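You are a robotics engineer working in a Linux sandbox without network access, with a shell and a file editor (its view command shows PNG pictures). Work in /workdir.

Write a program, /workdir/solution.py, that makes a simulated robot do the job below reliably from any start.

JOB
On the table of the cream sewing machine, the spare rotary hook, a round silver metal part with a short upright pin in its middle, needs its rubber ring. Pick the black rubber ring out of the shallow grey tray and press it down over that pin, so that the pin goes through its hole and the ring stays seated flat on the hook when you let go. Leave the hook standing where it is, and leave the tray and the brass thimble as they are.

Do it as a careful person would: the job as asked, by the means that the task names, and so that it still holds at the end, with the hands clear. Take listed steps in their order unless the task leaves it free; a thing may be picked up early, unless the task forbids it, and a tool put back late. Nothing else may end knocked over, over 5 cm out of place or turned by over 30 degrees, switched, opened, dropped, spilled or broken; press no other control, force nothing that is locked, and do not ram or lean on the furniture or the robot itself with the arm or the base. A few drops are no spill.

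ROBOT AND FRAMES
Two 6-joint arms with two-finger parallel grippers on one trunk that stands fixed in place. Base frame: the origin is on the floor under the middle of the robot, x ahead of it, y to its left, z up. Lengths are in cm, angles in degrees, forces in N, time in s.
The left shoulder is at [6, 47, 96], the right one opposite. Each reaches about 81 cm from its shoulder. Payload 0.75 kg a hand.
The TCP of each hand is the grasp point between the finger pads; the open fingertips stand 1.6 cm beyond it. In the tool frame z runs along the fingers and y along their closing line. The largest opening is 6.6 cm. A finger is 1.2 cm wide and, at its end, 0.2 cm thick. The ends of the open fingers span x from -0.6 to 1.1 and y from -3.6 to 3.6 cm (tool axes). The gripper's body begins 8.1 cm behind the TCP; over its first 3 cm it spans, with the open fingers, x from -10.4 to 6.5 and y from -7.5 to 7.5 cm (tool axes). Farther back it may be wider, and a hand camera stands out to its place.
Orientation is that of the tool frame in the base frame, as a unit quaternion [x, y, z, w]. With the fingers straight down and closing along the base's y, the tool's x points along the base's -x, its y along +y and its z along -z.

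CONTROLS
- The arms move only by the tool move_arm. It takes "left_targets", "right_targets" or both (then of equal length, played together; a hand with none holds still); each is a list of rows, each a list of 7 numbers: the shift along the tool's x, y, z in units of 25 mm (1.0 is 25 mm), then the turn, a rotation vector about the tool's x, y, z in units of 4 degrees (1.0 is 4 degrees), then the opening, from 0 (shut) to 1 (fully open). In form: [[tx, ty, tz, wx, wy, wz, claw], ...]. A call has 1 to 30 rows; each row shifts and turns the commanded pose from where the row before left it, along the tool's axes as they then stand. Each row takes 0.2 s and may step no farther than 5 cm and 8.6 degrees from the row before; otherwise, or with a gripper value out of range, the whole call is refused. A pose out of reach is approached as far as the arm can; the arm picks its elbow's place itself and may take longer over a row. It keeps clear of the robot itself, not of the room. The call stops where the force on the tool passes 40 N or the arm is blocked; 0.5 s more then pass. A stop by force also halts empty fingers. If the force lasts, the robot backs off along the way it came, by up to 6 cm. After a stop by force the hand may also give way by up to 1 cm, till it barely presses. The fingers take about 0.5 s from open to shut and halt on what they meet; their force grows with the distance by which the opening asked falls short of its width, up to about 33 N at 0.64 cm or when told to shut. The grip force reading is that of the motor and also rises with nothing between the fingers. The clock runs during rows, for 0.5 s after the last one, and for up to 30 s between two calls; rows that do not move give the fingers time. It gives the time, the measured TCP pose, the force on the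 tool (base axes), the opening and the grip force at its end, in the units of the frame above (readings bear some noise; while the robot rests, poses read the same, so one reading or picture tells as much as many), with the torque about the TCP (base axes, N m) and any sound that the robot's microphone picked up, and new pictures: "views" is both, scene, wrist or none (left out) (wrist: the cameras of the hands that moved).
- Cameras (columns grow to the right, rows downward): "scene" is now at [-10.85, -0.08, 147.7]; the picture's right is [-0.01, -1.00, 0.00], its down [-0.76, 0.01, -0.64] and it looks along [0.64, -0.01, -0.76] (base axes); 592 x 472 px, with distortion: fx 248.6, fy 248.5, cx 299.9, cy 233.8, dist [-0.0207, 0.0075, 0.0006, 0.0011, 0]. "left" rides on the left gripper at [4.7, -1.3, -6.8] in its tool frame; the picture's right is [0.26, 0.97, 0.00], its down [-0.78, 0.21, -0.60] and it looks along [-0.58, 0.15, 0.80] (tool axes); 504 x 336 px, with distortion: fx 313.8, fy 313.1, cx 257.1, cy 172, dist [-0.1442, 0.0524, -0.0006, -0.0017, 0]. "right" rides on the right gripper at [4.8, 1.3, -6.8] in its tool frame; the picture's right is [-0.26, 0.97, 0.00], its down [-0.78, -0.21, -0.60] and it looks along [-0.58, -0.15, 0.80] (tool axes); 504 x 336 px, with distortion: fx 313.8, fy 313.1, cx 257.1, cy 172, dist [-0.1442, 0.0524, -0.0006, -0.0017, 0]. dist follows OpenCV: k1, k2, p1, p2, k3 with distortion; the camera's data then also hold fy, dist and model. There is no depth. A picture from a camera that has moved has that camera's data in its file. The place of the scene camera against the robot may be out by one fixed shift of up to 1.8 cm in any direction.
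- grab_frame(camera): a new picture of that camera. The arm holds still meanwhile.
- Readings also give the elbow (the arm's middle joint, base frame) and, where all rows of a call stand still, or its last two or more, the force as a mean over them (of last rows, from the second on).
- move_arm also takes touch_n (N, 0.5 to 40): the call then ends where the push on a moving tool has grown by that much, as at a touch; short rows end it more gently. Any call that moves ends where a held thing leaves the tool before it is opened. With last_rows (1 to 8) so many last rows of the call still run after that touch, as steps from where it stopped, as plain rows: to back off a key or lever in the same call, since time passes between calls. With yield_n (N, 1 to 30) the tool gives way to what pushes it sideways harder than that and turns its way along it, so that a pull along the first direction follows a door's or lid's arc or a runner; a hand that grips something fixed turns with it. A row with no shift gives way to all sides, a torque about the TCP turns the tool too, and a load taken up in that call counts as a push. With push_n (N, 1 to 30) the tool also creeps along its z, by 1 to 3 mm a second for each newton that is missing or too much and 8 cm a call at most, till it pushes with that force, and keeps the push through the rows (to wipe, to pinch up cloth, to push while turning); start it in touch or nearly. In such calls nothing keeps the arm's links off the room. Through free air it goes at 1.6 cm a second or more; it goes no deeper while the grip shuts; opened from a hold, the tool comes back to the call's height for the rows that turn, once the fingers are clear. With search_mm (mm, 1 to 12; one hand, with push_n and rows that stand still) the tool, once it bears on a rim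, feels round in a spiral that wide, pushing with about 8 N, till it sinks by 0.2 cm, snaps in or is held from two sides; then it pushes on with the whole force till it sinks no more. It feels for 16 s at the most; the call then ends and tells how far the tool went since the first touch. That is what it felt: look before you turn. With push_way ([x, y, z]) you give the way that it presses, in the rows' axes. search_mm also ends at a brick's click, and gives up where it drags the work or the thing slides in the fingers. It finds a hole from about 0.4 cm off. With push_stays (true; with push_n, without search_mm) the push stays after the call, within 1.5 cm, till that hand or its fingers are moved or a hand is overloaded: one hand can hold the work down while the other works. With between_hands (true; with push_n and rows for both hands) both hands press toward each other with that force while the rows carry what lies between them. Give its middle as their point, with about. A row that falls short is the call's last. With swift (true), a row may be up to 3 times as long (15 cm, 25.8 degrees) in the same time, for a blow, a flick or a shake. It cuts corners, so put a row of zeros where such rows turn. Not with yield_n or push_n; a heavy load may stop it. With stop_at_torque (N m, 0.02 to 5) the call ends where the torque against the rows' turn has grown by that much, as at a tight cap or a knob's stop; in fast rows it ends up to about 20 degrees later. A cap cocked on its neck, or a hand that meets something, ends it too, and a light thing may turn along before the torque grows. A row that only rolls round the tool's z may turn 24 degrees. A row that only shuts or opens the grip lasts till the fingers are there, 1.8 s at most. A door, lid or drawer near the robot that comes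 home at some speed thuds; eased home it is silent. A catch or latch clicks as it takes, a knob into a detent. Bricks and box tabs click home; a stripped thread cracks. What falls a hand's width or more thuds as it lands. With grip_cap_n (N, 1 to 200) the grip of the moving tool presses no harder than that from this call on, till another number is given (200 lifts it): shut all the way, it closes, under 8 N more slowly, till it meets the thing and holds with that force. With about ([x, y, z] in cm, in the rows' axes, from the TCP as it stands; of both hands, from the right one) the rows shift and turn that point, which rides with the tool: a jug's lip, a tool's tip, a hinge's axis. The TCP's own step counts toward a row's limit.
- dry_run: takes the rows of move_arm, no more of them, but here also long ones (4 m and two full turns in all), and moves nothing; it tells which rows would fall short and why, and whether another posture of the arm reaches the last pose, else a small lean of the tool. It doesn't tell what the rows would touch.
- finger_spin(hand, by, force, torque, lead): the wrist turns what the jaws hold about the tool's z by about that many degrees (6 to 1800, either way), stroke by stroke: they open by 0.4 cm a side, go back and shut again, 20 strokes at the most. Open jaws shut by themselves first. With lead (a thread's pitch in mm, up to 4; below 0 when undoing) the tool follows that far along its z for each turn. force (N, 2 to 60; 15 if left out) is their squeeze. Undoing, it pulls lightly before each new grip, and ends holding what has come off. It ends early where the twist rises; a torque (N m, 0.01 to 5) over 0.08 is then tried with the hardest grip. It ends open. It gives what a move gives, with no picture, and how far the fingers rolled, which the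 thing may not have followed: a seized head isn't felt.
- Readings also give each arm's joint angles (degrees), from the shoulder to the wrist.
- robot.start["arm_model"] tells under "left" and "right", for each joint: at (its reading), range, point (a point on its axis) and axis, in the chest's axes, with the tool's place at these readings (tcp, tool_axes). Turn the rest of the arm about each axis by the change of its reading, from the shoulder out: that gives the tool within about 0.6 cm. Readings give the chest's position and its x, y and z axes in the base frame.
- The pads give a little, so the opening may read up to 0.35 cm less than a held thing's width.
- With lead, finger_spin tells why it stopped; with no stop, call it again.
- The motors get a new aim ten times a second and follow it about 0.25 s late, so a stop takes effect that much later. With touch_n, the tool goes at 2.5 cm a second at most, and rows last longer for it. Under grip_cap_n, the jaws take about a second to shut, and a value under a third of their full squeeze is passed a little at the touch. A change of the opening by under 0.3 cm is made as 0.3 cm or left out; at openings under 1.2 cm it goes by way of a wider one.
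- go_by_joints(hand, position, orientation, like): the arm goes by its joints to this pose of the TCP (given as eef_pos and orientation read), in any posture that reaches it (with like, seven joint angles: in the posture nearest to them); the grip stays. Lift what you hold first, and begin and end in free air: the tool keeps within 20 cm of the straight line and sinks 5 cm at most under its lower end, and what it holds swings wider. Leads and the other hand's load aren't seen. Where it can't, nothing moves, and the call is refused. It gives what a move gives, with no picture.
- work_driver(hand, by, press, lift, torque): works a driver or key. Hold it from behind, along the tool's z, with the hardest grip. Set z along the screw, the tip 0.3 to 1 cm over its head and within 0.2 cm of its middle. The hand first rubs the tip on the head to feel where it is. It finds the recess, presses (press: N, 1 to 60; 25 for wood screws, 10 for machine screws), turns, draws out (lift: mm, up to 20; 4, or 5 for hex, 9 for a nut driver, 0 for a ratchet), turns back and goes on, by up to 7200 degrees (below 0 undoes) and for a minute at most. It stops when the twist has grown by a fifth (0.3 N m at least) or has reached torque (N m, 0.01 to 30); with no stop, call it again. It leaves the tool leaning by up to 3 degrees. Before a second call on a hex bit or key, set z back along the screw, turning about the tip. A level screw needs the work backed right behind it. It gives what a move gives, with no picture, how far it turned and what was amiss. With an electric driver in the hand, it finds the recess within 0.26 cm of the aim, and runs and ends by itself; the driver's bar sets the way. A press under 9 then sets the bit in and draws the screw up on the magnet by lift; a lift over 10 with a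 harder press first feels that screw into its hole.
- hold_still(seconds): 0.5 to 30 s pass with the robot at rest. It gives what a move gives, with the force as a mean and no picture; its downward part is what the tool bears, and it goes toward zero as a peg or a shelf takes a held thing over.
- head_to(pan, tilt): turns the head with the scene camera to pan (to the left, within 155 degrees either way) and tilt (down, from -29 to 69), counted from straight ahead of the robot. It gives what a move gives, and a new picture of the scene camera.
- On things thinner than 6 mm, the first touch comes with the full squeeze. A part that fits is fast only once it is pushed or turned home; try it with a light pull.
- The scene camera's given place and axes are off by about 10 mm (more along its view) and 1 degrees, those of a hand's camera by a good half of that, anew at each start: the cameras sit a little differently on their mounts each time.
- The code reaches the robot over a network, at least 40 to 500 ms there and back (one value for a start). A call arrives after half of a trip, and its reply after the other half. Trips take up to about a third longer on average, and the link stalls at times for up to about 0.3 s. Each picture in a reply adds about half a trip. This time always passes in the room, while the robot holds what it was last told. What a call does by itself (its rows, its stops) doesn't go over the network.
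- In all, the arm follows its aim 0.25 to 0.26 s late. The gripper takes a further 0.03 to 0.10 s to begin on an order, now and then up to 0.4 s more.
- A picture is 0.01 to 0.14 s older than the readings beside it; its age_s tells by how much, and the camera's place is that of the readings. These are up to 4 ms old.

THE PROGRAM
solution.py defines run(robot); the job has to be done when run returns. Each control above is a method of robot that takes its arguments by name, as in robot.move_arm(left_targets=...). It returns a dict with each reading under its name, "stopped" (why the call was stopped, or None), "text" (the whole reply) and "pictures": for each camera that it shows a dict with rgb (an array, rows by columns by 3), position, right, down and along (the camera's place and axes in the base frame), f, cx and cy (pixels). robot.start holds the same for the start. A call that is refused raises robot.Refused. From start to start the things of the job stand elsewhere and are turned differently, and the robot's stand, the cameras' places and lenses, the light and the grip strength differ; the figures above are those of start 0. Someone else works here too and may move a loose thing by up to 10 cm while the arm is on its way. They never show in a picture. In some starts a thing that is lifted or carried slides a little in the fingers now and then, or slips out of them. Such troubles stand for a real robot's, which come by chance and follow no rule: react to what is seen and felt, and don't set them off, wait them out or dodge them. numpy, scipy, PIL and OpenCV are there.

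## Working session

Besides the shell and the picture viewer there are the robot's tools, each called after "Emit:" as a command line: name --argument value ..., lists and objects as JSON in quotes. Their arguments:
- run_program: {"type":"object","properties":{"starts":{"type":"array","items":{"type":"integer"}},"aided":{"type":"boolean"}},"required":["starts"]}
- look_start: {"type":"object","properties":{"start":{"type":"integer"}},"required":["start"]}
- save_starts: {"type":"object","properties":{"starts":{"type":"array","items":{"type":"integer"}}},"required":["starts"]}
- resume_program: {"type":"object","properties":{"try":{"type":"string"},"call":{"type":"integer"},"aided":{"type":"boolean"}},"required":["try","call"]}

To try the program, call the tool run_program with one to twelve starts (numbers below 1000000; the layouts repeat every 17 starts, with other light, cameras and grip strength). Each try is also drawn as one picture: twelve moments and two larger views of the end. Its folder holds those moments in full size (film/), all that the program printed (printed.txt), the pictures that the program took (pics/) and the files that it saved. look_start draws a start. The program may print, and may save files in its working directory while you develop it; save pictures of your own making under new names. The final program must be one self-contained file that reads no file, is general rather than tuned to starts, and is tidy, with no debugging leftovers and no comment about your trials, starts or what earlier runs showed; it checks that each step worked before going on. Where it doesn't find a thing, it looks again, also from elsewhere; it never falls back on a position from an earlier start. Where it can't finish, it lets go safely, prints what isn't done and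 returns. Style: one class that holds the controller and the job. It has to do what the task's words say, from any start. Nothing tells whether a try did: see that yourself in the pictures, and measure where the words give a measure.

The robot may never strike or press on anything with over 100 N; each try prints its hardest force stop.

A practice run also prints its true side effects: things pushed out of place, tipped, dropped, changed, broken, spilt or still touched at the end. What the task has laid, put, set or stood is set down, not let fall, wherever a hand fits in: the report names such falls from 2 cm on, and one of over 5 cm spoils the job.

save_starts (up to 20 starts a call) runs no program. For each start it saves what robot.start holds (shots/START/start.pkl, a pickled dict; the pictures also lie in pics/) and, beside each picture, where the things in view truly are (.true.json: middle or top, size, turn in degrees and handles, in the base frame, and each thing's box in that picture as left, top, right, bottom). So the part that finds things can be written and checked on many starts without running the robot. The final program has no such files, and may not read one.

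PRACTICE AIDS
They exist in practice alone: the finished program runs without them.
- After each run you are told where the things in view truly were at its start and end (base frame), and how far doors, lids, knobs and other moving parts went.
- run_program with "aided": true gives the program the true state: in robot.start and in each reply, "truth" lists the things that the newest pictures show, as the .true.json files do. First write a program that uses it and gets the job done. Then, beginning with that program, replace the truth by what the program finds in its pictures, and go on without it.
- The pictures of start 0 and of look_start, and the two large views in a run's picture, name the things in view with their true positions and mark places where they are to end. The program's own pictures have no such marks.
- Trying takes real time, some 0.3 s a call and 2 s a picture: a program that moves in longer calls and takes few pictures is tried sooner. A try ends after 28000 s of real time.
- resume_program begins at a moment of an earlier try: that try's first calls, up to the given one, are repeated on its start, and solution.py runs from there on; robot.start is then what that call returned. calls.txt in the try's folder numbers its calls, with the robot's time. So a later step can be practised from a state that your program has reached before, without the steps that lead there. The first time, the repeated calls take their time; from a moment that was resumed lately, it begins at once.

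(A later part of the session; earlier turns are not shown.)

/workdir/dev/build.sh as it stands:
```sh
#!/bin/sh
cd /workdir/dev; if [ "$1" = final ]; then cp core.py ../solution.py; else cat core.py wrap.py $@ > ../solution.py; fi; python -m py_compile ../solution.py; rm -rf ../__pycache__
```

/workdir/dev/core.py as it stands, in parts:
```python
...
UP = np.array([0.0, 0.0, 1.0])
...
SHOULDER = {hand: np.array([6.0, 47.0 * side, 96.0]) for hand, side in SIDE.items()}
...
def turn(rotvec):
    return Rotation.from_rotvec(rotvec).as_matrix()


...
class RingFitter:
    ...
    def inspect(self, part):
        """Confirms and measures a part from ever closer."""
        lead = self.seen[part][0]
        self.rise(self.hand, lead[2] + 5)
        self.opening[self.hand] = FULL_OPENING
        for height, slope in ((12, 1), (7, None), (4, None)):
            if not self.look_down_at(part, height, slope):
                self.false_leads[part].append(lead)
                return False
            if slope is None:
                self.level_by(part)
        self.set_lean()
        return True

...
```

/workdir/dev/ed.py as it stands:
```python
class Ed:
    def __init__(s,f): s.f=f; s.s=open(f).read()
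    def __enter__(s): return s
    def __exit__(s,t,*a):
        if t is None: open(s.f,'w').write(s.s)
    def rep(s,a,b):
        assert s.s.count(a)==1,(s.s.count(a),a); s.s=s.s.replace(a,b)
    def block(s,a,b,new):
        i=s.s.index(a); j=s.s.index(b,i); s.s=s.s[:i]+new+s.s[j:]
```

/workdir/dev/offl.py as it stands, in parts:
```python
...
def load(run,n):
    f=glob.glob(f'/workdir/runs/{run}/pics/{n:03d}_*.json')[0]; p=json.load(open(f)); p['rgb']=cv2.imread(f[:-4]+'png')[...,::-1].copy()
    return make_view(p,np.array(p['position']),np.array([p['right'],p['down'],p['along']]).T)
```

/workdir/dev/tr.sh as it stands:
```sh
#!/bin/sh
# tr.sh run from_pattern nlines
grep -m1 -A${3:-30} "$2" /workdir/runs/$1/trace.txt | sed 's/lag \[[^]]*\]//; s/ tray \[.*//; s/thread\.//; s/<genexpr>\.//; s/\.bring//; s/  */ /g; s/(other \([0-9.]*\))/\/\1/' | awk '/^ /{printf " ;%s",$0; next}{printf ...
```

Emit:
run_program --starts '[221013,302,64,303,306,28]' --aided true

```text
start 221013: the program ran to its end; ended at 1028 s after 558 calls; force stops 0; side effects: none; picture: runs/040_start221013/film.png
truly, at the start (base frame, cm): new winder tyre middle [54.0, 2.2, 73.7], turned -90.0 degrees; new rotary hook middle [36.0, -7.4, 74.4], turned -24.0 degrees; new thimble middle [47.0, -13.8, 74.0], turned -90.0 degrees; label tray middle [54.0, 2.2, 73.5], turned 0.0 degrees; coverstitch machine foot lifter middle [69.9, -6.3, 92.2], turned to 70.0 degrees (shut 0.0, open 70.0); coverstitch machine needle bar middle [72.0, -15.0, 88.6], slid to 0.0 (shut 0.0, open 2.4); coverstitch machine presser foot middle [72.0, -13.5, 86.3], slid to 1.2 (shut 0.0, open 1.2)
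truly, at the end (base frame, cm): new winder tyre middle [35.6, -6.2, 74.9], turned 91.0 degrees; new rotary hook middle [35.6, -6.2, 74.4], turned -22.0 degrees; new thimble middle [47.0, -13.8, 74.0], turned -90.0 degrees
truly, parts that move: coverstitch machine foot lifter turns from 0 (shut) to 70 (open) degrees: 70 at the start, 70 to 70 on the way, 70 at the end; coverstitch machine needle bar slides from 0 (shut) to 24 (open) mm: 0 at the start, 0 to 0 on the way, 0 at the end; coverstitch machine presser foot slides from 0 (shut) to 12 (open) mm: 12 at the start, 12 to 12 on the way, 12 at the end; coverstitch machine first tension knob turns from 0 (shut) to 180 (open) degrees: 90 at the start, 90 to 90 on the way, 90 at the end; coverstitch machine looper cover turns from 0 (shut) to 85 (open) degrees: 0 at the start, 0 to 0 on the way, 0 at the end; coverstitch machine feed dog slides from -6 (shut) to 6 (open) mm: 0 at the start, 0 to 0 on the way, 0 at the end
- 27 74.9 [36.0, -7.4] c c c c c c c c e1.0 e0.6 s0.1 [None]
- 49 74.9 [36.0, -7.2] c c e1.2 e0.3 s0.2 [None]
- 71 74.9 [35.9, -6.9] c c e1.2 e0.3 s0.1 [None]
- 95 74.9 [35.9, -6.8] c c e0.8 e0.9 e0.2 s0.1 [None]
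(0.5, 0) 122 74.9 [35.9, -6.8] c c c c e1.1 c e1.1 e0.7 e0.2 s0.1 [None]
(-0.5, 0) 148 74.9 [35.8, -6.6] c c e1.0/T9 c/T9 c/T10 e1.3/T10 e0.4/T9 s0.2/T7 [None]
(0, 0.5) 174 74.9 [35.7, -6.4] c c e1.2 c c c e1.3 e0.3 s0.3 [None]
(0.65, 0) 226 74.9 [35.6, -6.2] c c c c c c e0.8/T19 c/T36 LOST:carry:ring [ring not brought over pin] c c c c c e0.7 e0.6 s-0.1 [None]

start 302: the program crashed; ended at 434 s after 213 calls; force stops 0; side effects: none; picture: runs/040_start302/film.png
truly, at the start (base frame, cm): new winder tyre middle [54.0, 2.2, 73.7], turned -90.0 degrees; new rotary hook middle [36.0, -7.4, 74.4], turned -24.0 degrees; new thimble middle [47.0, -13.8, 74.0], turned -90.0 degrees; label tray middle [54.0, 2.2, 73.5], turned 0.0 degrees; coverstitch machine foot lifter middle [69.9, -6.3, 92.2], turned to 70.0 degrees (shut 0.0, open 70.0); coverstitch machine needle bar middle [72.0, -15.0, 88.6], slid to 0.0 (shut 0.0, open 2.4); coverstitch machine presser foot middle [72.0, -13.5, 86.3], slid to 1.2 (shut 0.0, open 1.2)
truly, at the end (base frame, cm): new winder tyre middle [37.3, -8.2, 74.3], turned -168.0 degrees; new rotary hook middle [35.9, -7.5, 74.4], turned -25.0 degrees; new thimble middle [47.0, -13.8, 74.0], turned -90.0 degrees
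truly, parts that move: coverstitch machine foot lifter turns from 0 (shut) to 70 (open) degrees: 70 at the start, 70 to 70 on the way, 70 at the end; coverstitch machine needle bar slides from 0 (shut) to 24 (open) mm: 0 at the start, 0 to 0 on the way, 0 at the end; coverstitch machine presser foot slides from 0 (shut) to 12 (open) mm: 12 at the start, 12 to 12 on the way, 12 at the end; coverstitch machine first tension knob turns from 0 (shut) to 180 (open) degrees: 90 at the start, 90 to 90 on the way, 90 at the end; coverstitch machine feed dog slides from -6 (shut) to 6 (open) mm: 0 at the start, 0 to 0 on the way, 0 at the end
- 21 74.9 [36.0, -7.4] c c c e0.7 s0.0 [None]
- 43 74.9 [35.9, -7.4] c c e0.7 s0.2 [None]
- 90 74.3 [35.9, -7.5] STOP:approach.bring:the held thing left the tool;  [ring not brought over pin] G40,0 LOST:straddle:ring [ring not gripped] [ring not found] [ring not found] [ring not found]
Traceback (most recent call last):
  File "solution.py", line 987, in run
    j.go_to_station(j.hand, PARKED)
    ~~~~~~~~~~~~~~~^^^^^^^^^^^^^^^^
  File "solution.py", line 550, in go_to_station
    heading = -SIDE[hand] * np.radians(degrees)
               ~~~~^^^^^^
KeyError: None

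start 64: the program ran to its end; ended at 1284 s after 605 calls; force stops 0; side effects: none; picture: runs/040_start64/film.png
truly, at the start (base frame, cm): new winder tyre middle [54.0, 2.2, 73.7], turned -90.0 degrees; new rotary hook middle [36.0, -7.4, 74.4], turned -24.0 degrees; new thimble middle [47.0, -13.8, 74.0], turned -90.0 degrees; label tray middle [54.0, 2.2, 73.5], turned 0.0 degrees; coverstitch machine foot lifter middle [69.9, -6.3, 92.2], turned to 70.0 degrees (shut 0.0, open 70.0); coverstitch machine needle bar middle [72.0, -15.0, 88.6], slid to 0.0 (shut 0.0, open 2.4); coverstitch machine presser foot middle [72.0, -13.5, 86.3], slid to 1.2 (shut 0.0, open 1.2); coverstitch machine feed dog middle [72.0, -14.9, 81.6], slid to 0.0 (shut -0.6, open 0.6); coverstitch machine first tension knob middle [81.0, -19.1, 100.5], turned to 90.0 degrees (shut 0.0, open 180.0)
truly, at the end (base frame, cm): new winder tyre middle [36.8, -7.5, 74.9], turned 134.0 degrees; new rotary hook middle [36.9, -7.4, 74.4], turned -11.0 degrees; new thimble middle [47.0, -13.8, 74.0], turned -90.0 degrees
truly, parts that move: coverstitch machine foot lifter turns from 0 (shut) to 70 (open) degrees: 70 at the start, 70 to 70 on the way, 70 at the end; coverstitch machine needle bar slides from 0 (shut) to 24 (open) mm: 0 at the start, 0 to 0 on the way, 0 at the end; coverstitch machine presser foot slides from 0 (shut) to 12 (open) mm: 12 at the start, 12 to 12 on the way, 12 at the end; coverstitch machine feed dog slides from -6 (shut) to 6 (open) mm: 0 at the start, 0 to 0 on the way, 0 at the end; coverstitch machine first tension knob turns from 0 (shut) to 180 (open) degrees: 90 at the start, 90 to 90 on the way, 90 at the end; coverstitch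 machine looper cover turns from 0 (shut) to 85 (open) degrees: 0 at the start, 0 to 0 on the way, 0 at the end
- 55 74.9 [35.9, -7.3] c c c c c c e0.8/T11 c/T13 c/T13 e1.2/T13 e0.5/T28 c/T29 [ring not brought over pin] c/T8 c/T8 c/T8 c/T8 c/T8 c/T8 c/T8 e1.0/T8 e0.6/T8 s0.1/T8 [ring is not seen to lie flat on hook] G10,0 [None]
- 83 74.9 [36.1, -7.0] c c c e1.1 c c c e0.9 e0.4 s-0.1 [None]
- 108 74.9 [36.1, -7.0] c c c e1.1 c e0.7 e0.3 s-0.1 [None]
- 132 74.9 [36.1, -6.9] c c c c e0.8 e0.3 s-0.1 [None]
(0.5, 0) 157 74.9 [36.1, -7.1] c c e1.1 c e0.9 e0.8/T8 e0.3/T12 s0.1/T6 [None]
(-0.5, 0) 186 74.9 [36.2, -6.8] c c c e1.1 c c c c e1.0 e0.4 s0.1 [None]
(0, 0.5) 220 74.9 [36.8, -7.4] c c c c c e1.1 c c c e1.0 e1.0 e1.0 c e1.0 e0.9 e0.4/T19 s0.4/T18 [None]
(0.65, 0) 249 74.9 [36.9, -7.4] c c e1.2 c e1.0 e1.0 e0.8/T7 c/T8 c/T8 e0.9/T7 e0.5/T7 s-0.0 [None]

start 303: the program ran to its end; ended at 1004 s after 598 calls; force stops 0; side effects: none; picture: runs/040_start303/film.png
truly, at the start (base frame, cm): new winder tyre middle [49.0, -3.5, 73.7], turned -90.0 degrees; new rotary hook middle [39.9, -0.7, 74.4], turned 24.0 degrees; new thimble middle [42.0, -19.5, 74.0], turned -90.0 degrees; coverstitch machine foot lifter middle [64.9, -1.3, 92.2], turned to 70.0 degrees (shut 0.0, open 70.0); label tray middle [49.0, -3.5, 73.5], turned 0.0 degrees; coverstitch machine presser foot middle [67.0, -8.5, 86.3], slid to 1.2 (shut 0.0, open 1.2); coverstitch machine first tension knob middle [76.0, -14.1, 100.5], turned to 90.0 degrees (shut 0.0, open 180.0)
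truly, at the end (base frame, cm): new winder tyre middle [40.8, -0.6, 74.9], turned 119.0 degrees; new rotary hook middle [40.8, -0.7, 74.4], turned 29.0 degrees; new thimble middle [42.0, -19.5, 74.0], turned -90.0 degrees; label tray middle [48.9, -3.6, 73.5], turned 0.0 degrees
truly, parts that move: coverstitch machine foot lifter turns from 0 (shut) to 70 (open) degrees: 70 at the start, 70 to 70 on the way, 70 at the end; coverstitch machine presser foot slides from 0 (shut) to 12 (open) mm: 12 at the start, 12 to 12 on the way, 12 at the end; coverstitch machine first tension knob turns from 0 (shut) to 180 (open) degrees: 90 at the start, 90 to 90 on the way, 90 at the end; coverstitch machine feed dog slides from -6 (shut) to 6 (open) mm: 0 at the start, 0 to 0 on the way, 0 at the end; coverstitch machine looper cover turns from 0 (shut) to 85 (open) degrees: 0 at the start, 0 to 0 on the way, 0 at the end; coverstitch machine needle bar slides from 0 (shut) to 24 (open) mm: 0 at the start, 0 to 0 on the way, 0 at the end
- 25 74.9 [39.9, -0.7] c c c e1.0 e1.0 e0.9/T6 c/T5 e0.9/T6 e0.6/T6 s0.1 [None]
- 46 74.9 [40.1, -0.4] c c e0.6 s0.0 [None]
- 75 74.9 [40.1, -0.4] c c c c c e1.2 c c e1.1 e0.4 s-0.0 [None]
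- 96 74.9 [40.2, -0.3] c c e0.4 s-0.0 [None]
(0.5, 0) 151 74.9 [40.6, -0.7] c c c c e0.9/T20 c/T26 [ring not brought over pin] c c c c e0.9 STOP:thread.swing:the held thing left the tool;  e0.9/T31 [ring not brought over pin] G-30,0 [ring not gripped] G-50,0 [None]
(-0.5, 0) 191 74.9 [40.8, -0.6] c c c c e0.9/T23 c/T26 [ring not brought over pin] c c c c c c e1.1 e0.5/T7 s0.2/T7 [None]
(0, 0.5) 216 74.9 [40.8, -0.6] c c c e1.1 c e0.9 e0.5 s0.0 [None]
(0.65, 0) 243 74.9 [40.8, -0.7] c c c e1.1 c c e1.3 e0.2 s0.0 [None]

start 306: the program ran to its end; ended at 859 s after 487 calls; force stops 0; side effects: none; picture: runs/040_start306/film.png
truly, at the start (base frame, cm): new winder tyre middle [49.0, -7.7, 73.7], turned -90.0 degrees; new rotary hook middle [30.6, -14.9, 74.4], turned -157.0 degrees; new thimble middle [42.0, -23.7, 74.0], turned -90.0 degrees; coverstitch machine needle bar middle [67.0, -10.0, 88.6], slid to 0.0 (shut 0.0, open 2.4); coverstitch machine presser foot middle [67.0, -8.5, 86.3], slid to 1.2 (shut 0.0, open 1.2); label tray middle [49.0, -7.7, 73.5], turned 0.0 degrees; coverstitch machine foot lifter middle [64.9, -1.3, 92.2], turned to 70.0 degrees (shut 0.0, open 70.0); coverstitch machine first tension knob middle [76.0, -14.1, 100.5], turned to 90.0 degrees (shut 0.0, open 180.0); coverstitch machine second tension knob middle [81.0, -14.1, 100.2], turned to 90.0 degrees (shut 0.0, open 180.0)
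truly, at the end (base frame, cm): new winder tyre middle [31.3, -15.1, 74.9], turned -150.0 degrees; new rotary hook middle [31.3, -15.0, 74.4], turned -157.0 degrees; new thimble middle [42.0, -23.7, 74.0], turned -90.0 degrees; label tray middle [48.9, -7.7, 73.5], turned 0.0 degrees
truly, parts that move: coverstitch machine needle bar slides from 0 (shut) to 24 (open) mm: 0 at the start, 0 to 0 on the way, 0 at the end; coverstitch machine presser foot slides from 0 (shut) to 12 (open) mm: 12 at the start, 12 to 12 on the way, 12 at the end; coverstitch machine foot lifter turns from 0 (shut) to 70 (open) degrees: 70 at the start, 70 to 70 on the way, 70 at the end; coverstitch machine first tension knob turns from 0 (shut) to 180 (open) degrees: 90 at the start, 90 to 90 on the way, 90 at the end; coverstitch machine second tension knob turns from 0 (shut) to 180 (open) degrees: 90 at the start, 90 to 90 on the way, 90 at the end; coverstitch machine feed dog slides from -6 (shut) to 6 (open) mm: 0 at the start, 0 to 0 on the way, 0 at the end; coverstitch machine looper cover turns from 0 (shut) to 85 (open) degrees: 0 at the start, 0 to 0 on the way, 0 at the end
- 23 74.9 [30.7, -14.8] c c c c e1.1 c e0.9 e0.6 s0.2 [None]
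- 47 74.9 [30.9, -14.9] c c e1.3 c e1.3 e0.7 s0.4 [None]
- 70 74.9 [30.9, -14.8] c c c e1.1 e0.7 s0.2 [None]
- 92 74.9 [31.0, -15.0] c c e1.0 e0.6 s0.0 [None]
(0.5, 0) 118 74.9 [31.1, -15.1] c c c e0.9/T14 c/T16 c/T16 e1.0/T16 e0.6/T17 s0.2/T5 [None]
(-0.5, 0) 143 74.9 [31.1, -15.2] c c e1.3/T5 c/T5 c/T5 e1.1/T5 e0.6/T5 s0.2 [None]
(0, 0.5) 169 74.9 [31.0, -15.3] c c c e1.1 c c e0.7 e0.5 s0.2 [None]
(0.65, 0) 195 74.9 [31.3, -15.0] c c c e1.2/T5 c/T5 e0.9/T6 e0.4/T7 s0.0 [None]

start 28: the program ran to its end; ended at 822 s after 487 calls; force stops 0; side effects: none; picture: runs/040_start28/film.png
truly, at the start (base frame, cm): new winder tyre middle [50.9, 5.0, 73.7], turned -90.0 degrees; new rotary hook middle [42.5, 2.7, 74.4], turned -159.0 degrees; new thimble middle [43.9, -11.0, 74.0], turned -90.0 degrees; label tray middle [50.9, 5.0, 73.5], turned 0.0 degrees; coverstitch machine foot lifter middle [69.9, 3.7, 92.2], turned to 70.0 degrees (shut 0.0, open 70.0); coverstitch machine needle bar middle [72.0, -5.0, 88.6], slid to 0.0 (shut 0.0, open 2.4); coverstitch machine presser foot middle [72.0, -3.5, 86.3], slid to 1.2 (shut 0.0, open 1.2)
truly, at the end (base frame, cm): new winder tyre middle [42.3, 2.7, 74.9], turned 97.0 degrees; new rotary hook middle [42.2, 2.8, 74.4], turned -161.0 degrees; new thimble middle [43.9, -11.0, 74.0], turned -90.0 degrees; label tray middle [50.8, 5.1, 73.5], turned 0.0 degrees
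truly, parts that move: coverstitch machine foot lifter turns from 0 (shut) to 70 (open) degrees: 70 at the start, 70 to 70 on the way, 70 at the end; coverstitch machine needle bar slides from 0 (shut) to 24 (open) mm: 0 at the start, 0 to 0 on the way, 0 at the end; coverstitch machine presser foot slides from 0 (shut) to 12 (open) mm: 12 at the start, 12 to 12 on the way, 12 at the end; coverstitch machine feed dog slides from -6 (shut) to 6 (open) mm: 0 at the start, 0 to 0 on the way, 0 at the end; coverstitch machine first tension knob turns from 0 (shut) to 180 (open) degrees: 90 at the start, 90 to 90 on the way, 90 at the end; coverstitch machine looper cover turns from 0 (shut) to 85 (open) degrees: 0 at the start, 0 to 0 on the way, 0 at the end; coverstitch machine second tension knob turns from 0 (shut) to 180 (open) degrees: 90 at the start, 90 to 90 on the way, 90 at the end
- 20 74.9 [42.3, 2.9] c c e0.9 e0.4 s0.0 [None]
- 42 74.9 [42.3, 2.9] c c e1.0 e0.5 s0.3 [None]
- 64 74.9 [42.3, 2.9] c c e1.3 e0.4 s0.2 [None]
- 87 74.9 [42.2, 3.1] c c c e1.2 e0.5 s0.1 [None]
(0.5, 0) 112 74.9 [42.1, 3.1] c c e1.0/T7 c/T8 c/T8 e0.9/T9 e0.2/T9 s-0.1 [None]
(-0.5, 0) 141 74.9 [42.1, 3.0] c c c c c e1.1 c c e0.9 e0.8 e0.4 s-0.0 [None]
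(0, 0.5) 178 74.9 [42.1, 3.1] [ring not gripped] G20,0 c c e1.1 c c c c e1.1 e0.6 s0.0 [None]
(0.65, 0) 196 74.9 [42.2, 2.8] G20,0 [None]
```

```bash
cd /workdir/dev && ./build.sh final; grep -n -B14 -A22 'left the tool' ../runs/040_start302/trace.txt | sed 's/lag \[[^]]*\]//; s/ hook \[[^]]*\] tray \[.*//; s/\.look_down_at//; s/  */ /g' | cut -c1-200; ./tr.sh 040_start64 'approach.rise' 48 | cut -c1-260; python3 - <<'E'
import pickle, cv2, numpy as np
LOG,_=pickle.load(open('../runs/040_start302/log.pkl','rb'))
idx=[i for i,e in enumerate(LOG) if e['T']['tyre']['tilt']>30]
ims=[np.ascontiguousarray(LOG[i]['view']['rgb'][...,::-1]) for i in [idx[0]-1]+idx[:8]]
cv2.imwrite('ma.png',np.vstack([np.hstack(ims[i:i+3]) for i in range(0,9,3)]))
E
```

```text
162- ring 0.89 (other 0.10) [54.49 3.33 73.74] [0.2 3.5]
163-264.0 l inspect [52.25 5.39 77.67] err [-0.1 -0.02 -0. ] F 25 4 w 6.6 | ring [54.2, 2.1, 73.7] 0
164- ring 0.90 (other 0.14) [54.5 3.5 73.64] [0.2 2.3]| ring [54.2, 2.1, 73.7] 0
165- grip 0.0 0
166-267.0 l straddle [52.62 5.3 77.43] err [ 0.11 -0.05 -0.13] F 8 4 w 4.2 | ring [54.2, 2.1, 73.7] 0
167- ring 0.89 (other 0.08) [54.54 3.55 73.66] [-0. 1.7] in hand [-0.66 0.01 4.54] corner 3.85
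168-270.1 l straddle [53.88 4.26 76.14] err [ 0.24 -0.13 0.55] F 29 3 w 4.2 | ring [54.2, 2.1, 73.7] 0
169- ring 0.86 (other 0.08) [54.52 3.49 73.64] [0.2 1.1] in hand [ 0.24 -0.16 2.68] corner 2.58
170-273.6 l straddle [54.11 3.93 74.18] err [-0.17 0.22 -0.21] F 27 6 w 4.2 | ring [54.2, 2.1, 73.7] 0
171- ring 0.84 (other 0.34) [54.51 3.55 73.67] [0.4 0.3] in hand [-0.27 -0.02 0.7 ] corner 0.60
172-277.2 l straddle [54.78 3.24 73.72] err [ 0.07 -0.14 0.1 ] F 30 5 w 4.2 | ring [54.2, 2.1, 73.7] 0
173- ring 0.84 (other 0.32) [54.48 3.46 73.7 ] [0.6 0.1] in hand [ 0.34 -0.03 -0.15] corner 0.10
174-280.3 l grip.set_jaws [54.79 3.19 73.68] F 33 6 w 2.98 
175-282.5 l approach.rise [54.67 3.27 76.54] err [-0.12 0.08 -0.28] F 16 -10 w 2.98 
176:288.3 l approach.carry.bring [37.12 -6.21 76.88] err [ 0.29 0.26 -0.22] F 6 -1 w 0.0 stopped in row 22 (left hand): the held thing left the tool; the commanded pose is now the measured one 
177-ATTEMPT the ring could not be brought over the pin left 26.44590822178081
178-290.1 l put_back.let_go.set_jaws [37.18 -6.3 76.94] F 8 -1 w 3.7 
179-292.3 l put_back.let_go.rise [37.18 -6.37 79.78] err [ 0. -0.07 0.33] F 9 -9 w 3.7 
180-295.5 l inspect [30.9 4.21 85.47] err [-0.17 0.07 -0.26] F 20 -4 w 6.6 | ring [37.3, -8.2, 74.3] 61
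181- ring 0.42 (other 0.23) [38.74 -6.36 73.86] [22.9 2. ]
182- ring 0.43 (other 0.31) [38.36 -5.95 74.33] [24.2 0.6]
183-301.1 l inspect [35.71 -1.6 81.69] err [-0. 0.02 0.36] F 19 4 w 6.6 | ring [37.3, -8.2, 74.3] 61
184- ring 0.51 (other 0.31) [37.83 -6.22 74.59] [31.5 -4.1]
185- ring 0.51 (other 0.49) [37.83 -6.22 74.59] [31.5 -4.1]
186-306.5 l inspect [36.29 -3.94 78.78] err [-0.05 -0.21 0.2 ] F 22 2 w 6.6 | ring [37.3, -8.2, 74.3] 61
187- ring 0.47 (other 0.00) [37.99 -6.53 74.18] [27. -4.7]
188- ring 0.49 (other 0.35) [38.28 -6.83 73.77] [26.5 -3.8]| ring [37.3, -8.2, 74.3] 61
189- grip 40.0 0
190-313.8 l straddle [36.21 -5.82 77.57] err [ 0.42 0.15 -0.14] F 26 3 w 4.16 | ring [37.3, -8.2, 74.3] 61
191- ring 0.39 (other 0.26) [38.35 -6.11 72.68] [16.4 -7.4]
192- ring 0.43 (other 0.36) [40.04 -5.84 71.15] [ 5.6 -18.8] in hand [-0.43 1.16 7.38] corner 6.51
193-319.0 l straddle [37.59 -5.09 75.28] err [ 0.07 -0.02 0.19] F 16 5 w 4.16 | ring [37.3, -8.2, 74.3] 61
194- ring 0.39 (other 0.23) [40. -6.13 71.46] [ -8.1 -25.6]
195- ring 0.41 (other 0.23) [39.89 -6.1 71.59] [ -8.7 -24.3]
196-ATTEMPT the ring could not be gripped left 25.914629992035117
197-325.1 l survey.go_to_station.rise [37.66 -4.8 80.31] err [ 0.07 0.3 -0.29] F 10 -9 w 4.16 
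198-329.9 l survey.go_to_station [28.51 31.75 97.83] err [ 0.12 -0.15 -0.17] F 15 -0 w 6.56 

70.0 l approach.rise [54.57 3.06 76.72] err [-0.22 0.09 -0.24] F 17 -9 w 2.98 
76.0 l approach.carry [36.76 -6.68 77.54] err [0.14 0.12 0.2 ] F 29 -7 w 2.98 | ring [36.0, -7.9, 77.7] 1 hook [36.0, -7.4] ; ring 0.86 /0.23 [0.1 0.4] in hand [ 0.29 0. -0.12] corner 0.10 ; hook 0.74 /0.20; ring-hook [ 0.11 -0.49 2.93] true [ 0. -0.5 3.1]
79.8 l carry [37.07 -6.31 76.77] err [0.31 0.04 0.06] F 6 5 w 2.98 | ring [36.3, -7.5, 76.9] 1 hook [36.0, -7.4] ; ring 0.84 /0.34 [-0.2 0. ] in hand [ 0.29 0.01 -0.12] corner 0.10 ; hook 0.81 /0.32; ring-hook [ 0.3 -0.09 2.16] true [ 0.3 -0.1 2.3]
83.2 l carry [37. -6.61 76.77] err [ 0.12 -0.22 0.06] F 26 4 w 2.98 | ring [36.2, -7.8, 76.9] 1 hook [36.0, -7.4] ; ring 0.85 /0.35 [0.1 0.3] in hand [ 0.3 0. -0.13] corner 0.09 ; hook 0.72 /0.10; ring-hook [ 0.26 -0.36 2.18] true [ 0.2 -0.4 2.3]
86.5 l carry [36.72 -6.52 76.72] err [-0.14 -0.1 0.03] F 9 -8 w 2.98 | ring [35.9, -7.7, 76.8] 1 hook [36.0, -7.4] ; ring 0.83 /0.36 [0.9 0.5] in hand [ 0.29 0.01 -0.11] corner 0.11 ; hook 0.77 /0.27; ring-hook [ 0. -0.32 2.05] true [-0.1 -0.3 2.2]
89.8 l carry [37.01 -6.56 76.76] err [ 0.19 -0.19 0.04] F 28 -8 w 2.98 | ring [36.2, -7.8, 76.8] 1 hook [36.0, -7.4] ; ring 0.84 /0.31 [0.3 0.5] in hand [ 0.29 0. -0.12] corner 0.10 ; hook 0.77 /0.34; ring-hook [ 0.28 -0.31 2.12] true [ 0.2 -0.4 2.2]
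93.0 l carry [36.79 -6.36 76.74] err [-0.04 0.05 0. ] F 27 -9 w 2.98 | ring [36.0, -7.6, 76.8] 1 hook [36.0, -7.4] ; ring 0.83 /0.31 [0.5 0.1] in hand [ 0.29 0.01 -0.12] corner 0.11 ; hook 0.77 /0.46; ring-hook [ 0.06 -0.16 2.11] true [ 0. -0.2 2.2]
97.1 l enter.swing.swing [36.54 -5.87 75.73] F 26 5 w 2.98 | ring [35.8, -7.1, 75.8] 11 hook [35.9, -7.3] ; ring 0.91 /0.25 [-5.1 8.9] ; ring-hook [-0.2 0.33 1.13] true [-0.1 0.2 1.2] in hand [ 0.28 0. -0.14] corner 0.09
100.5 l carry [36.9 -6.45 76.73] err [ 0.09 -0.13 0.27] F 10 -8 w 2.98 | ring [36.2, -7.6, 76.8] 13 hook [35.9, -7.3] ; ring 0.92 /0.33 [-6.6 10.5] in hand [ 0.27 0.01 -0.1 ] corner 0.11 ; hook 0.81 /0.04; ring-hook [ 0.32 -0.35 2.03] true [ 0.3 -0.3 2.2]
103.8 l carry [36.81 -6.22 76.79] err [0.13 0.04 0.05] F 29 -8 w 2.98 | ring [36.0, -7.4, 76.9] 13 hook [35.9, -7.3] ; ring 0.93 /0.31 [-7.1 10.3] in hand [ 0.27 0.01 -0.11] corner 0.11 ; hook 0.80 /0.20; ring-hook [ 0.18 -0.13 2.15] true [ 0.1 -0.1 2.3]
108.1 l enter.swing.swing [36.71 -6. 76.13] F 9 6 w 2.98 | ring [35.9, -7.2, 76.2] 13 hook [35.9, -7.3] ; ring 0.89 /0.18 [-6.5 10.8] in hand [ 0.26 0.01 -0.09] corner 0.12
111.9 l enter.swing.swing [36.53 -5.75 75.39] F 24 7 w 2.98 | ring [35.7, -7.0, 75.5] 28 hook [35.8, -7.1] ; ring 0.83 /0.32 [-13.7 22.2] ; ring-hook [-0.11 0.35 0.8 ] true [-0.1 0.1 0.9] in hand [ 0.27 0.01 -0.16] corner 0.06
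115.7 l carry [36.56 -6.05 76.13] err [-0.16 0.17 -0.31] F 9 -8 w 2.98 | ring [35.8, -7.3, 76.2] 29 hook [35.8, -7.2] ; ring 0.92 /0.08 [-14.7 23.7] in hand [ 0.24 0.01 -0.11] corner 0.10
ATTEMPT the ring could not be brought over the pin left 25.781237925205716
118.8 l put_back.rise [36.63 -6.15 77.02] err [ 0.07 -0.1 -0.05] F 10 -10 w 2.98 
124.8 l put_back [54.35 3.18 76.83] err [-0.3 -0.03 -0.24] F 32 4 w 2.98 
128.2 l put_back [55.03 2.84 74.47] err [ 0.37 -0.37 0.49] F 8 4 w 2.96 
130.4 l put_back.let_go.set_jaws [55.03 2.84 74.47] F 6 5 w 3.67 
132.8 l put_back.let_go.rise [55.06 3. 76.87] err [ 0.04 0.16 -0.1 ] F 11 -9 w 3.67 
```

View /workdir/dev/ma.png

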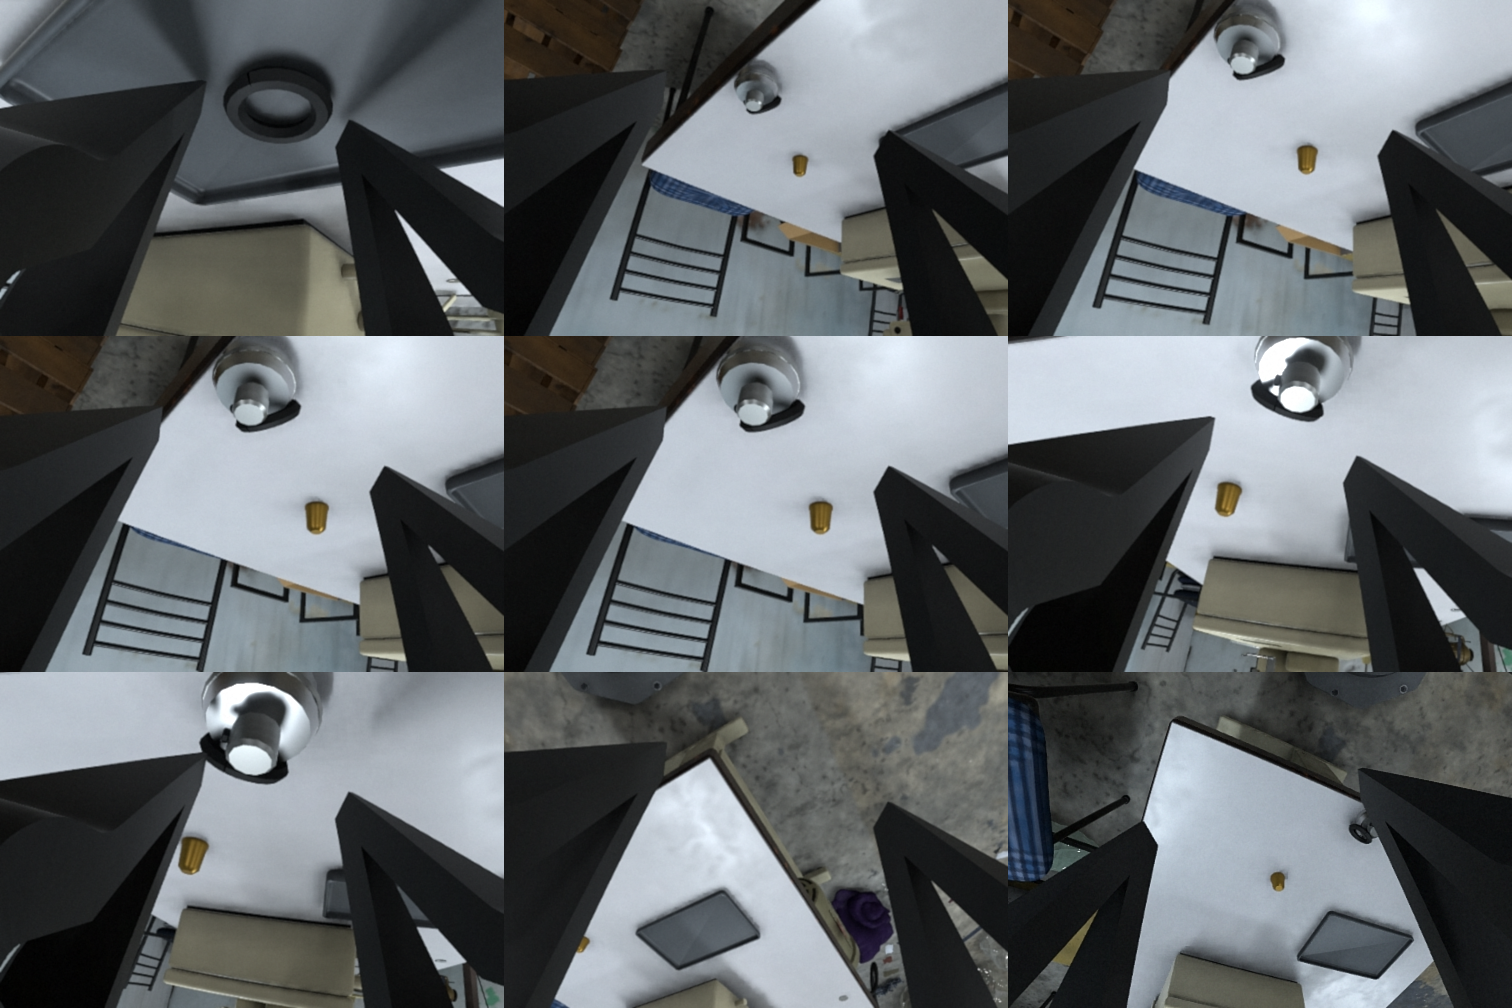

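```bash
cd /workdir/dev && cat > stat2.py <<'E'
import pickle, glob, sys, numpy as np
from core import *
np.set_printoptions(precision=2, suppress=True, linewidth=220)
E=[]; S=[]; M=[]
for d in sorted(sum([glob.glob(f'/workdir/runs/{r}_*') for r in sys.argv[1:]],[])):
    try: LOG,moves=pickle.load(open(d+'/log.pkl','rb'))
    except Exception: continue
    tr=open(d+'/trace.txt').read().split('\n'); tb=1e9
    for i,l in enumerate(tr):
        if l.startswith('CYCLE ('): tb=float(tr[i+1].split()[0]); break
    hook0=None; k=0; hz=None
    for e in LOG:
        if 'tyre' not in e['T']: continue
        ring=np.array(e['T']['tyre']['centre']); hook=np.array(e['T']['hook']['centre'])+.5*UP
        hand='left' if e['tips'][1][1,0]>0 else 'right'
        R=turn(UP*np.arctan2(*(hook-SHOULDER[hand])[1::-1]))
        fr=[f[2][0] for f in e['fits'] if f[0]=='ring' and f[2]]; fh=[f[2][0] for f in e['fits'] if f[0]=='hook' and f[2]]
        if fh and e['tag']=='inspect': hz=fh[0][1][0][2]
        if e.get('step')=='carry':
            hook0=hook; k=0; t0=e['T']['tyre']['tilt']
            if fr and fh: M.append((d[14:],(fr[0][1][0]-fh[0][1][0]-.3*UP-(ring-hook))@R))
        if e.get('step')=='enter' and e['t']<tb:
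            E.append([k,*((ring-hook0)@R),e['T']['tyre']['tilt']-t0]); k+=1
        if e['tag']=='straddle' and fr and hz: S.append((fr[-1][0],fr[-1][1][0][2]-hz-.3-(ring-hook)[2],e['T']['tyre']['tilt'],ring[2]))
if E:
    E=np.array(E)
    for lo,hi in ((1.05,2),(.75,1.05),(.45,.75),(-1,.45)):
        s=E[(E[:,3]>lo)&(E[:,3]<=hi)]; print(lo,hi,len(s),'mean',s[:,1:].mean(0),'std',s[:,1:].std(0))
    print(E[E[:,4]>4])
    for d in sorted({m[0] for m in M}): a=np.array([m[1] for m in M if m[0]==d]); print(d,len(a),a.mean(0),a.std(0))
S=np.array(S); flat=S[(S[:,2]<5)&(S[:,3]<74)]
print('flat',len(flat),np.percentile(flat[:,0],[0,.5,1,2,5,10,50]),'z err',np.percentile(flat[:,1],[0,1,50,99,100]))
for n,s in (('on hook',S[(S[:,2]<5)&(S[:,3]>74.5)]),('tilted',S[(S[:,2]>=5)&(S[:,2]<45)]),('steep',S[S[:,2]>=45])):
    if len(s): print(n,len(s),np.percentile(s[:,0],[0,2,5,10,50,100]))
E
python3 stat2.py 039 040; python3 stat2.py 017 018 019 020 021 022 023 026 030 031
```

```text
1.05 2 16 mean [-0.03 -0.05  1.21 -0.12] std [0.13 0.07 0.1  0.6 ]
0.75 1.05 21 mean [-0.05 -0.01  0.94  1.29] std [0.13 0.1  0.07 2.49]
0.45 0.75 21 mean [-0.22 -0.01  0.57  1.43] std [0.12 0.08 0.07 3.14]
-1 0.45 6 mean [-0.21  0.01  0.38 -0.17] std [0.1  0.04 0.04 0.37]
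[[ 2.    0.04 -0.22  0.9   6.  ]
 [ 0.   -0.36 -0.03  0.9  10.  ]
 [ 1.   -0.36 -0.03  0.6  15.  ]]
039_start1 3 [ 0.01 -0.07 -0.03] [0.03 0.04 0.08]
039_start12 2 [-0.08  0.02  0.  ] [0.02 0.02 0.  ]
039_start221013 2 [-0.02  0.01 -0.09] [0.01 0.   0.03]
039_start302 4 [ 0.01  0.04 -0.17] [0.09 0.03 0.09]
039_start47 4 [-0.03 -0.   -0.05] [0.06 0.03 0.07]
039_start7 2 [ 0.05  0.11 -0.13] [0.04 0.05 0.04]
040_start221013 39 [-0.06  0.04 -0.07] [0.06 0.05 0.04]
040_start28 26 [-0.01  0.01 -0.09] [0.05 0.05 0.04]
040_start302 5 [-0.02  0.04 -0.08] [0.09 0.02 0.09]
040_start303 42 [-0.07  0.03 -0.01] [0.06 0.05 0.07]
040_start306 31 [-0.07 -0.01  0.05] [0.07 0.05 0.06]
040_start64 53 [-0.02  0.04 -0.1 ] [0.06 0.05 0.05]
flat 216 [0.55 0.57 0.57 0.59 0.6  0.64 0.77] z err [-0.3  -0.29  0.    0.27  0.28]
on hook 181 [0.58 0.61 0.63 0.65 0.71 0.87]
steep 2 [0.41 0.41 0.41 0.41 0.42 0.43]
flat 368 [0.24 0.52 0.57 0.6  0.63 0.66 0.81] z err [-0.52 -0.44 -0.04  0.34  2.72]
on hook 74 [0.65 0.66 0.68 0.69 0.77 0.87]
tilted 97 [0.49 0.52 0.58 0.61 0.84 0.91]
steep 100 [0.3  0.32 0.37 0.44 0.66 0.96]
```

```bash
cd /workdir && cat build.sh && cat dev/ed.py && sed -n 1,460p dev/core.py
```

```text
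cat: build.sh: No such file or directory
```

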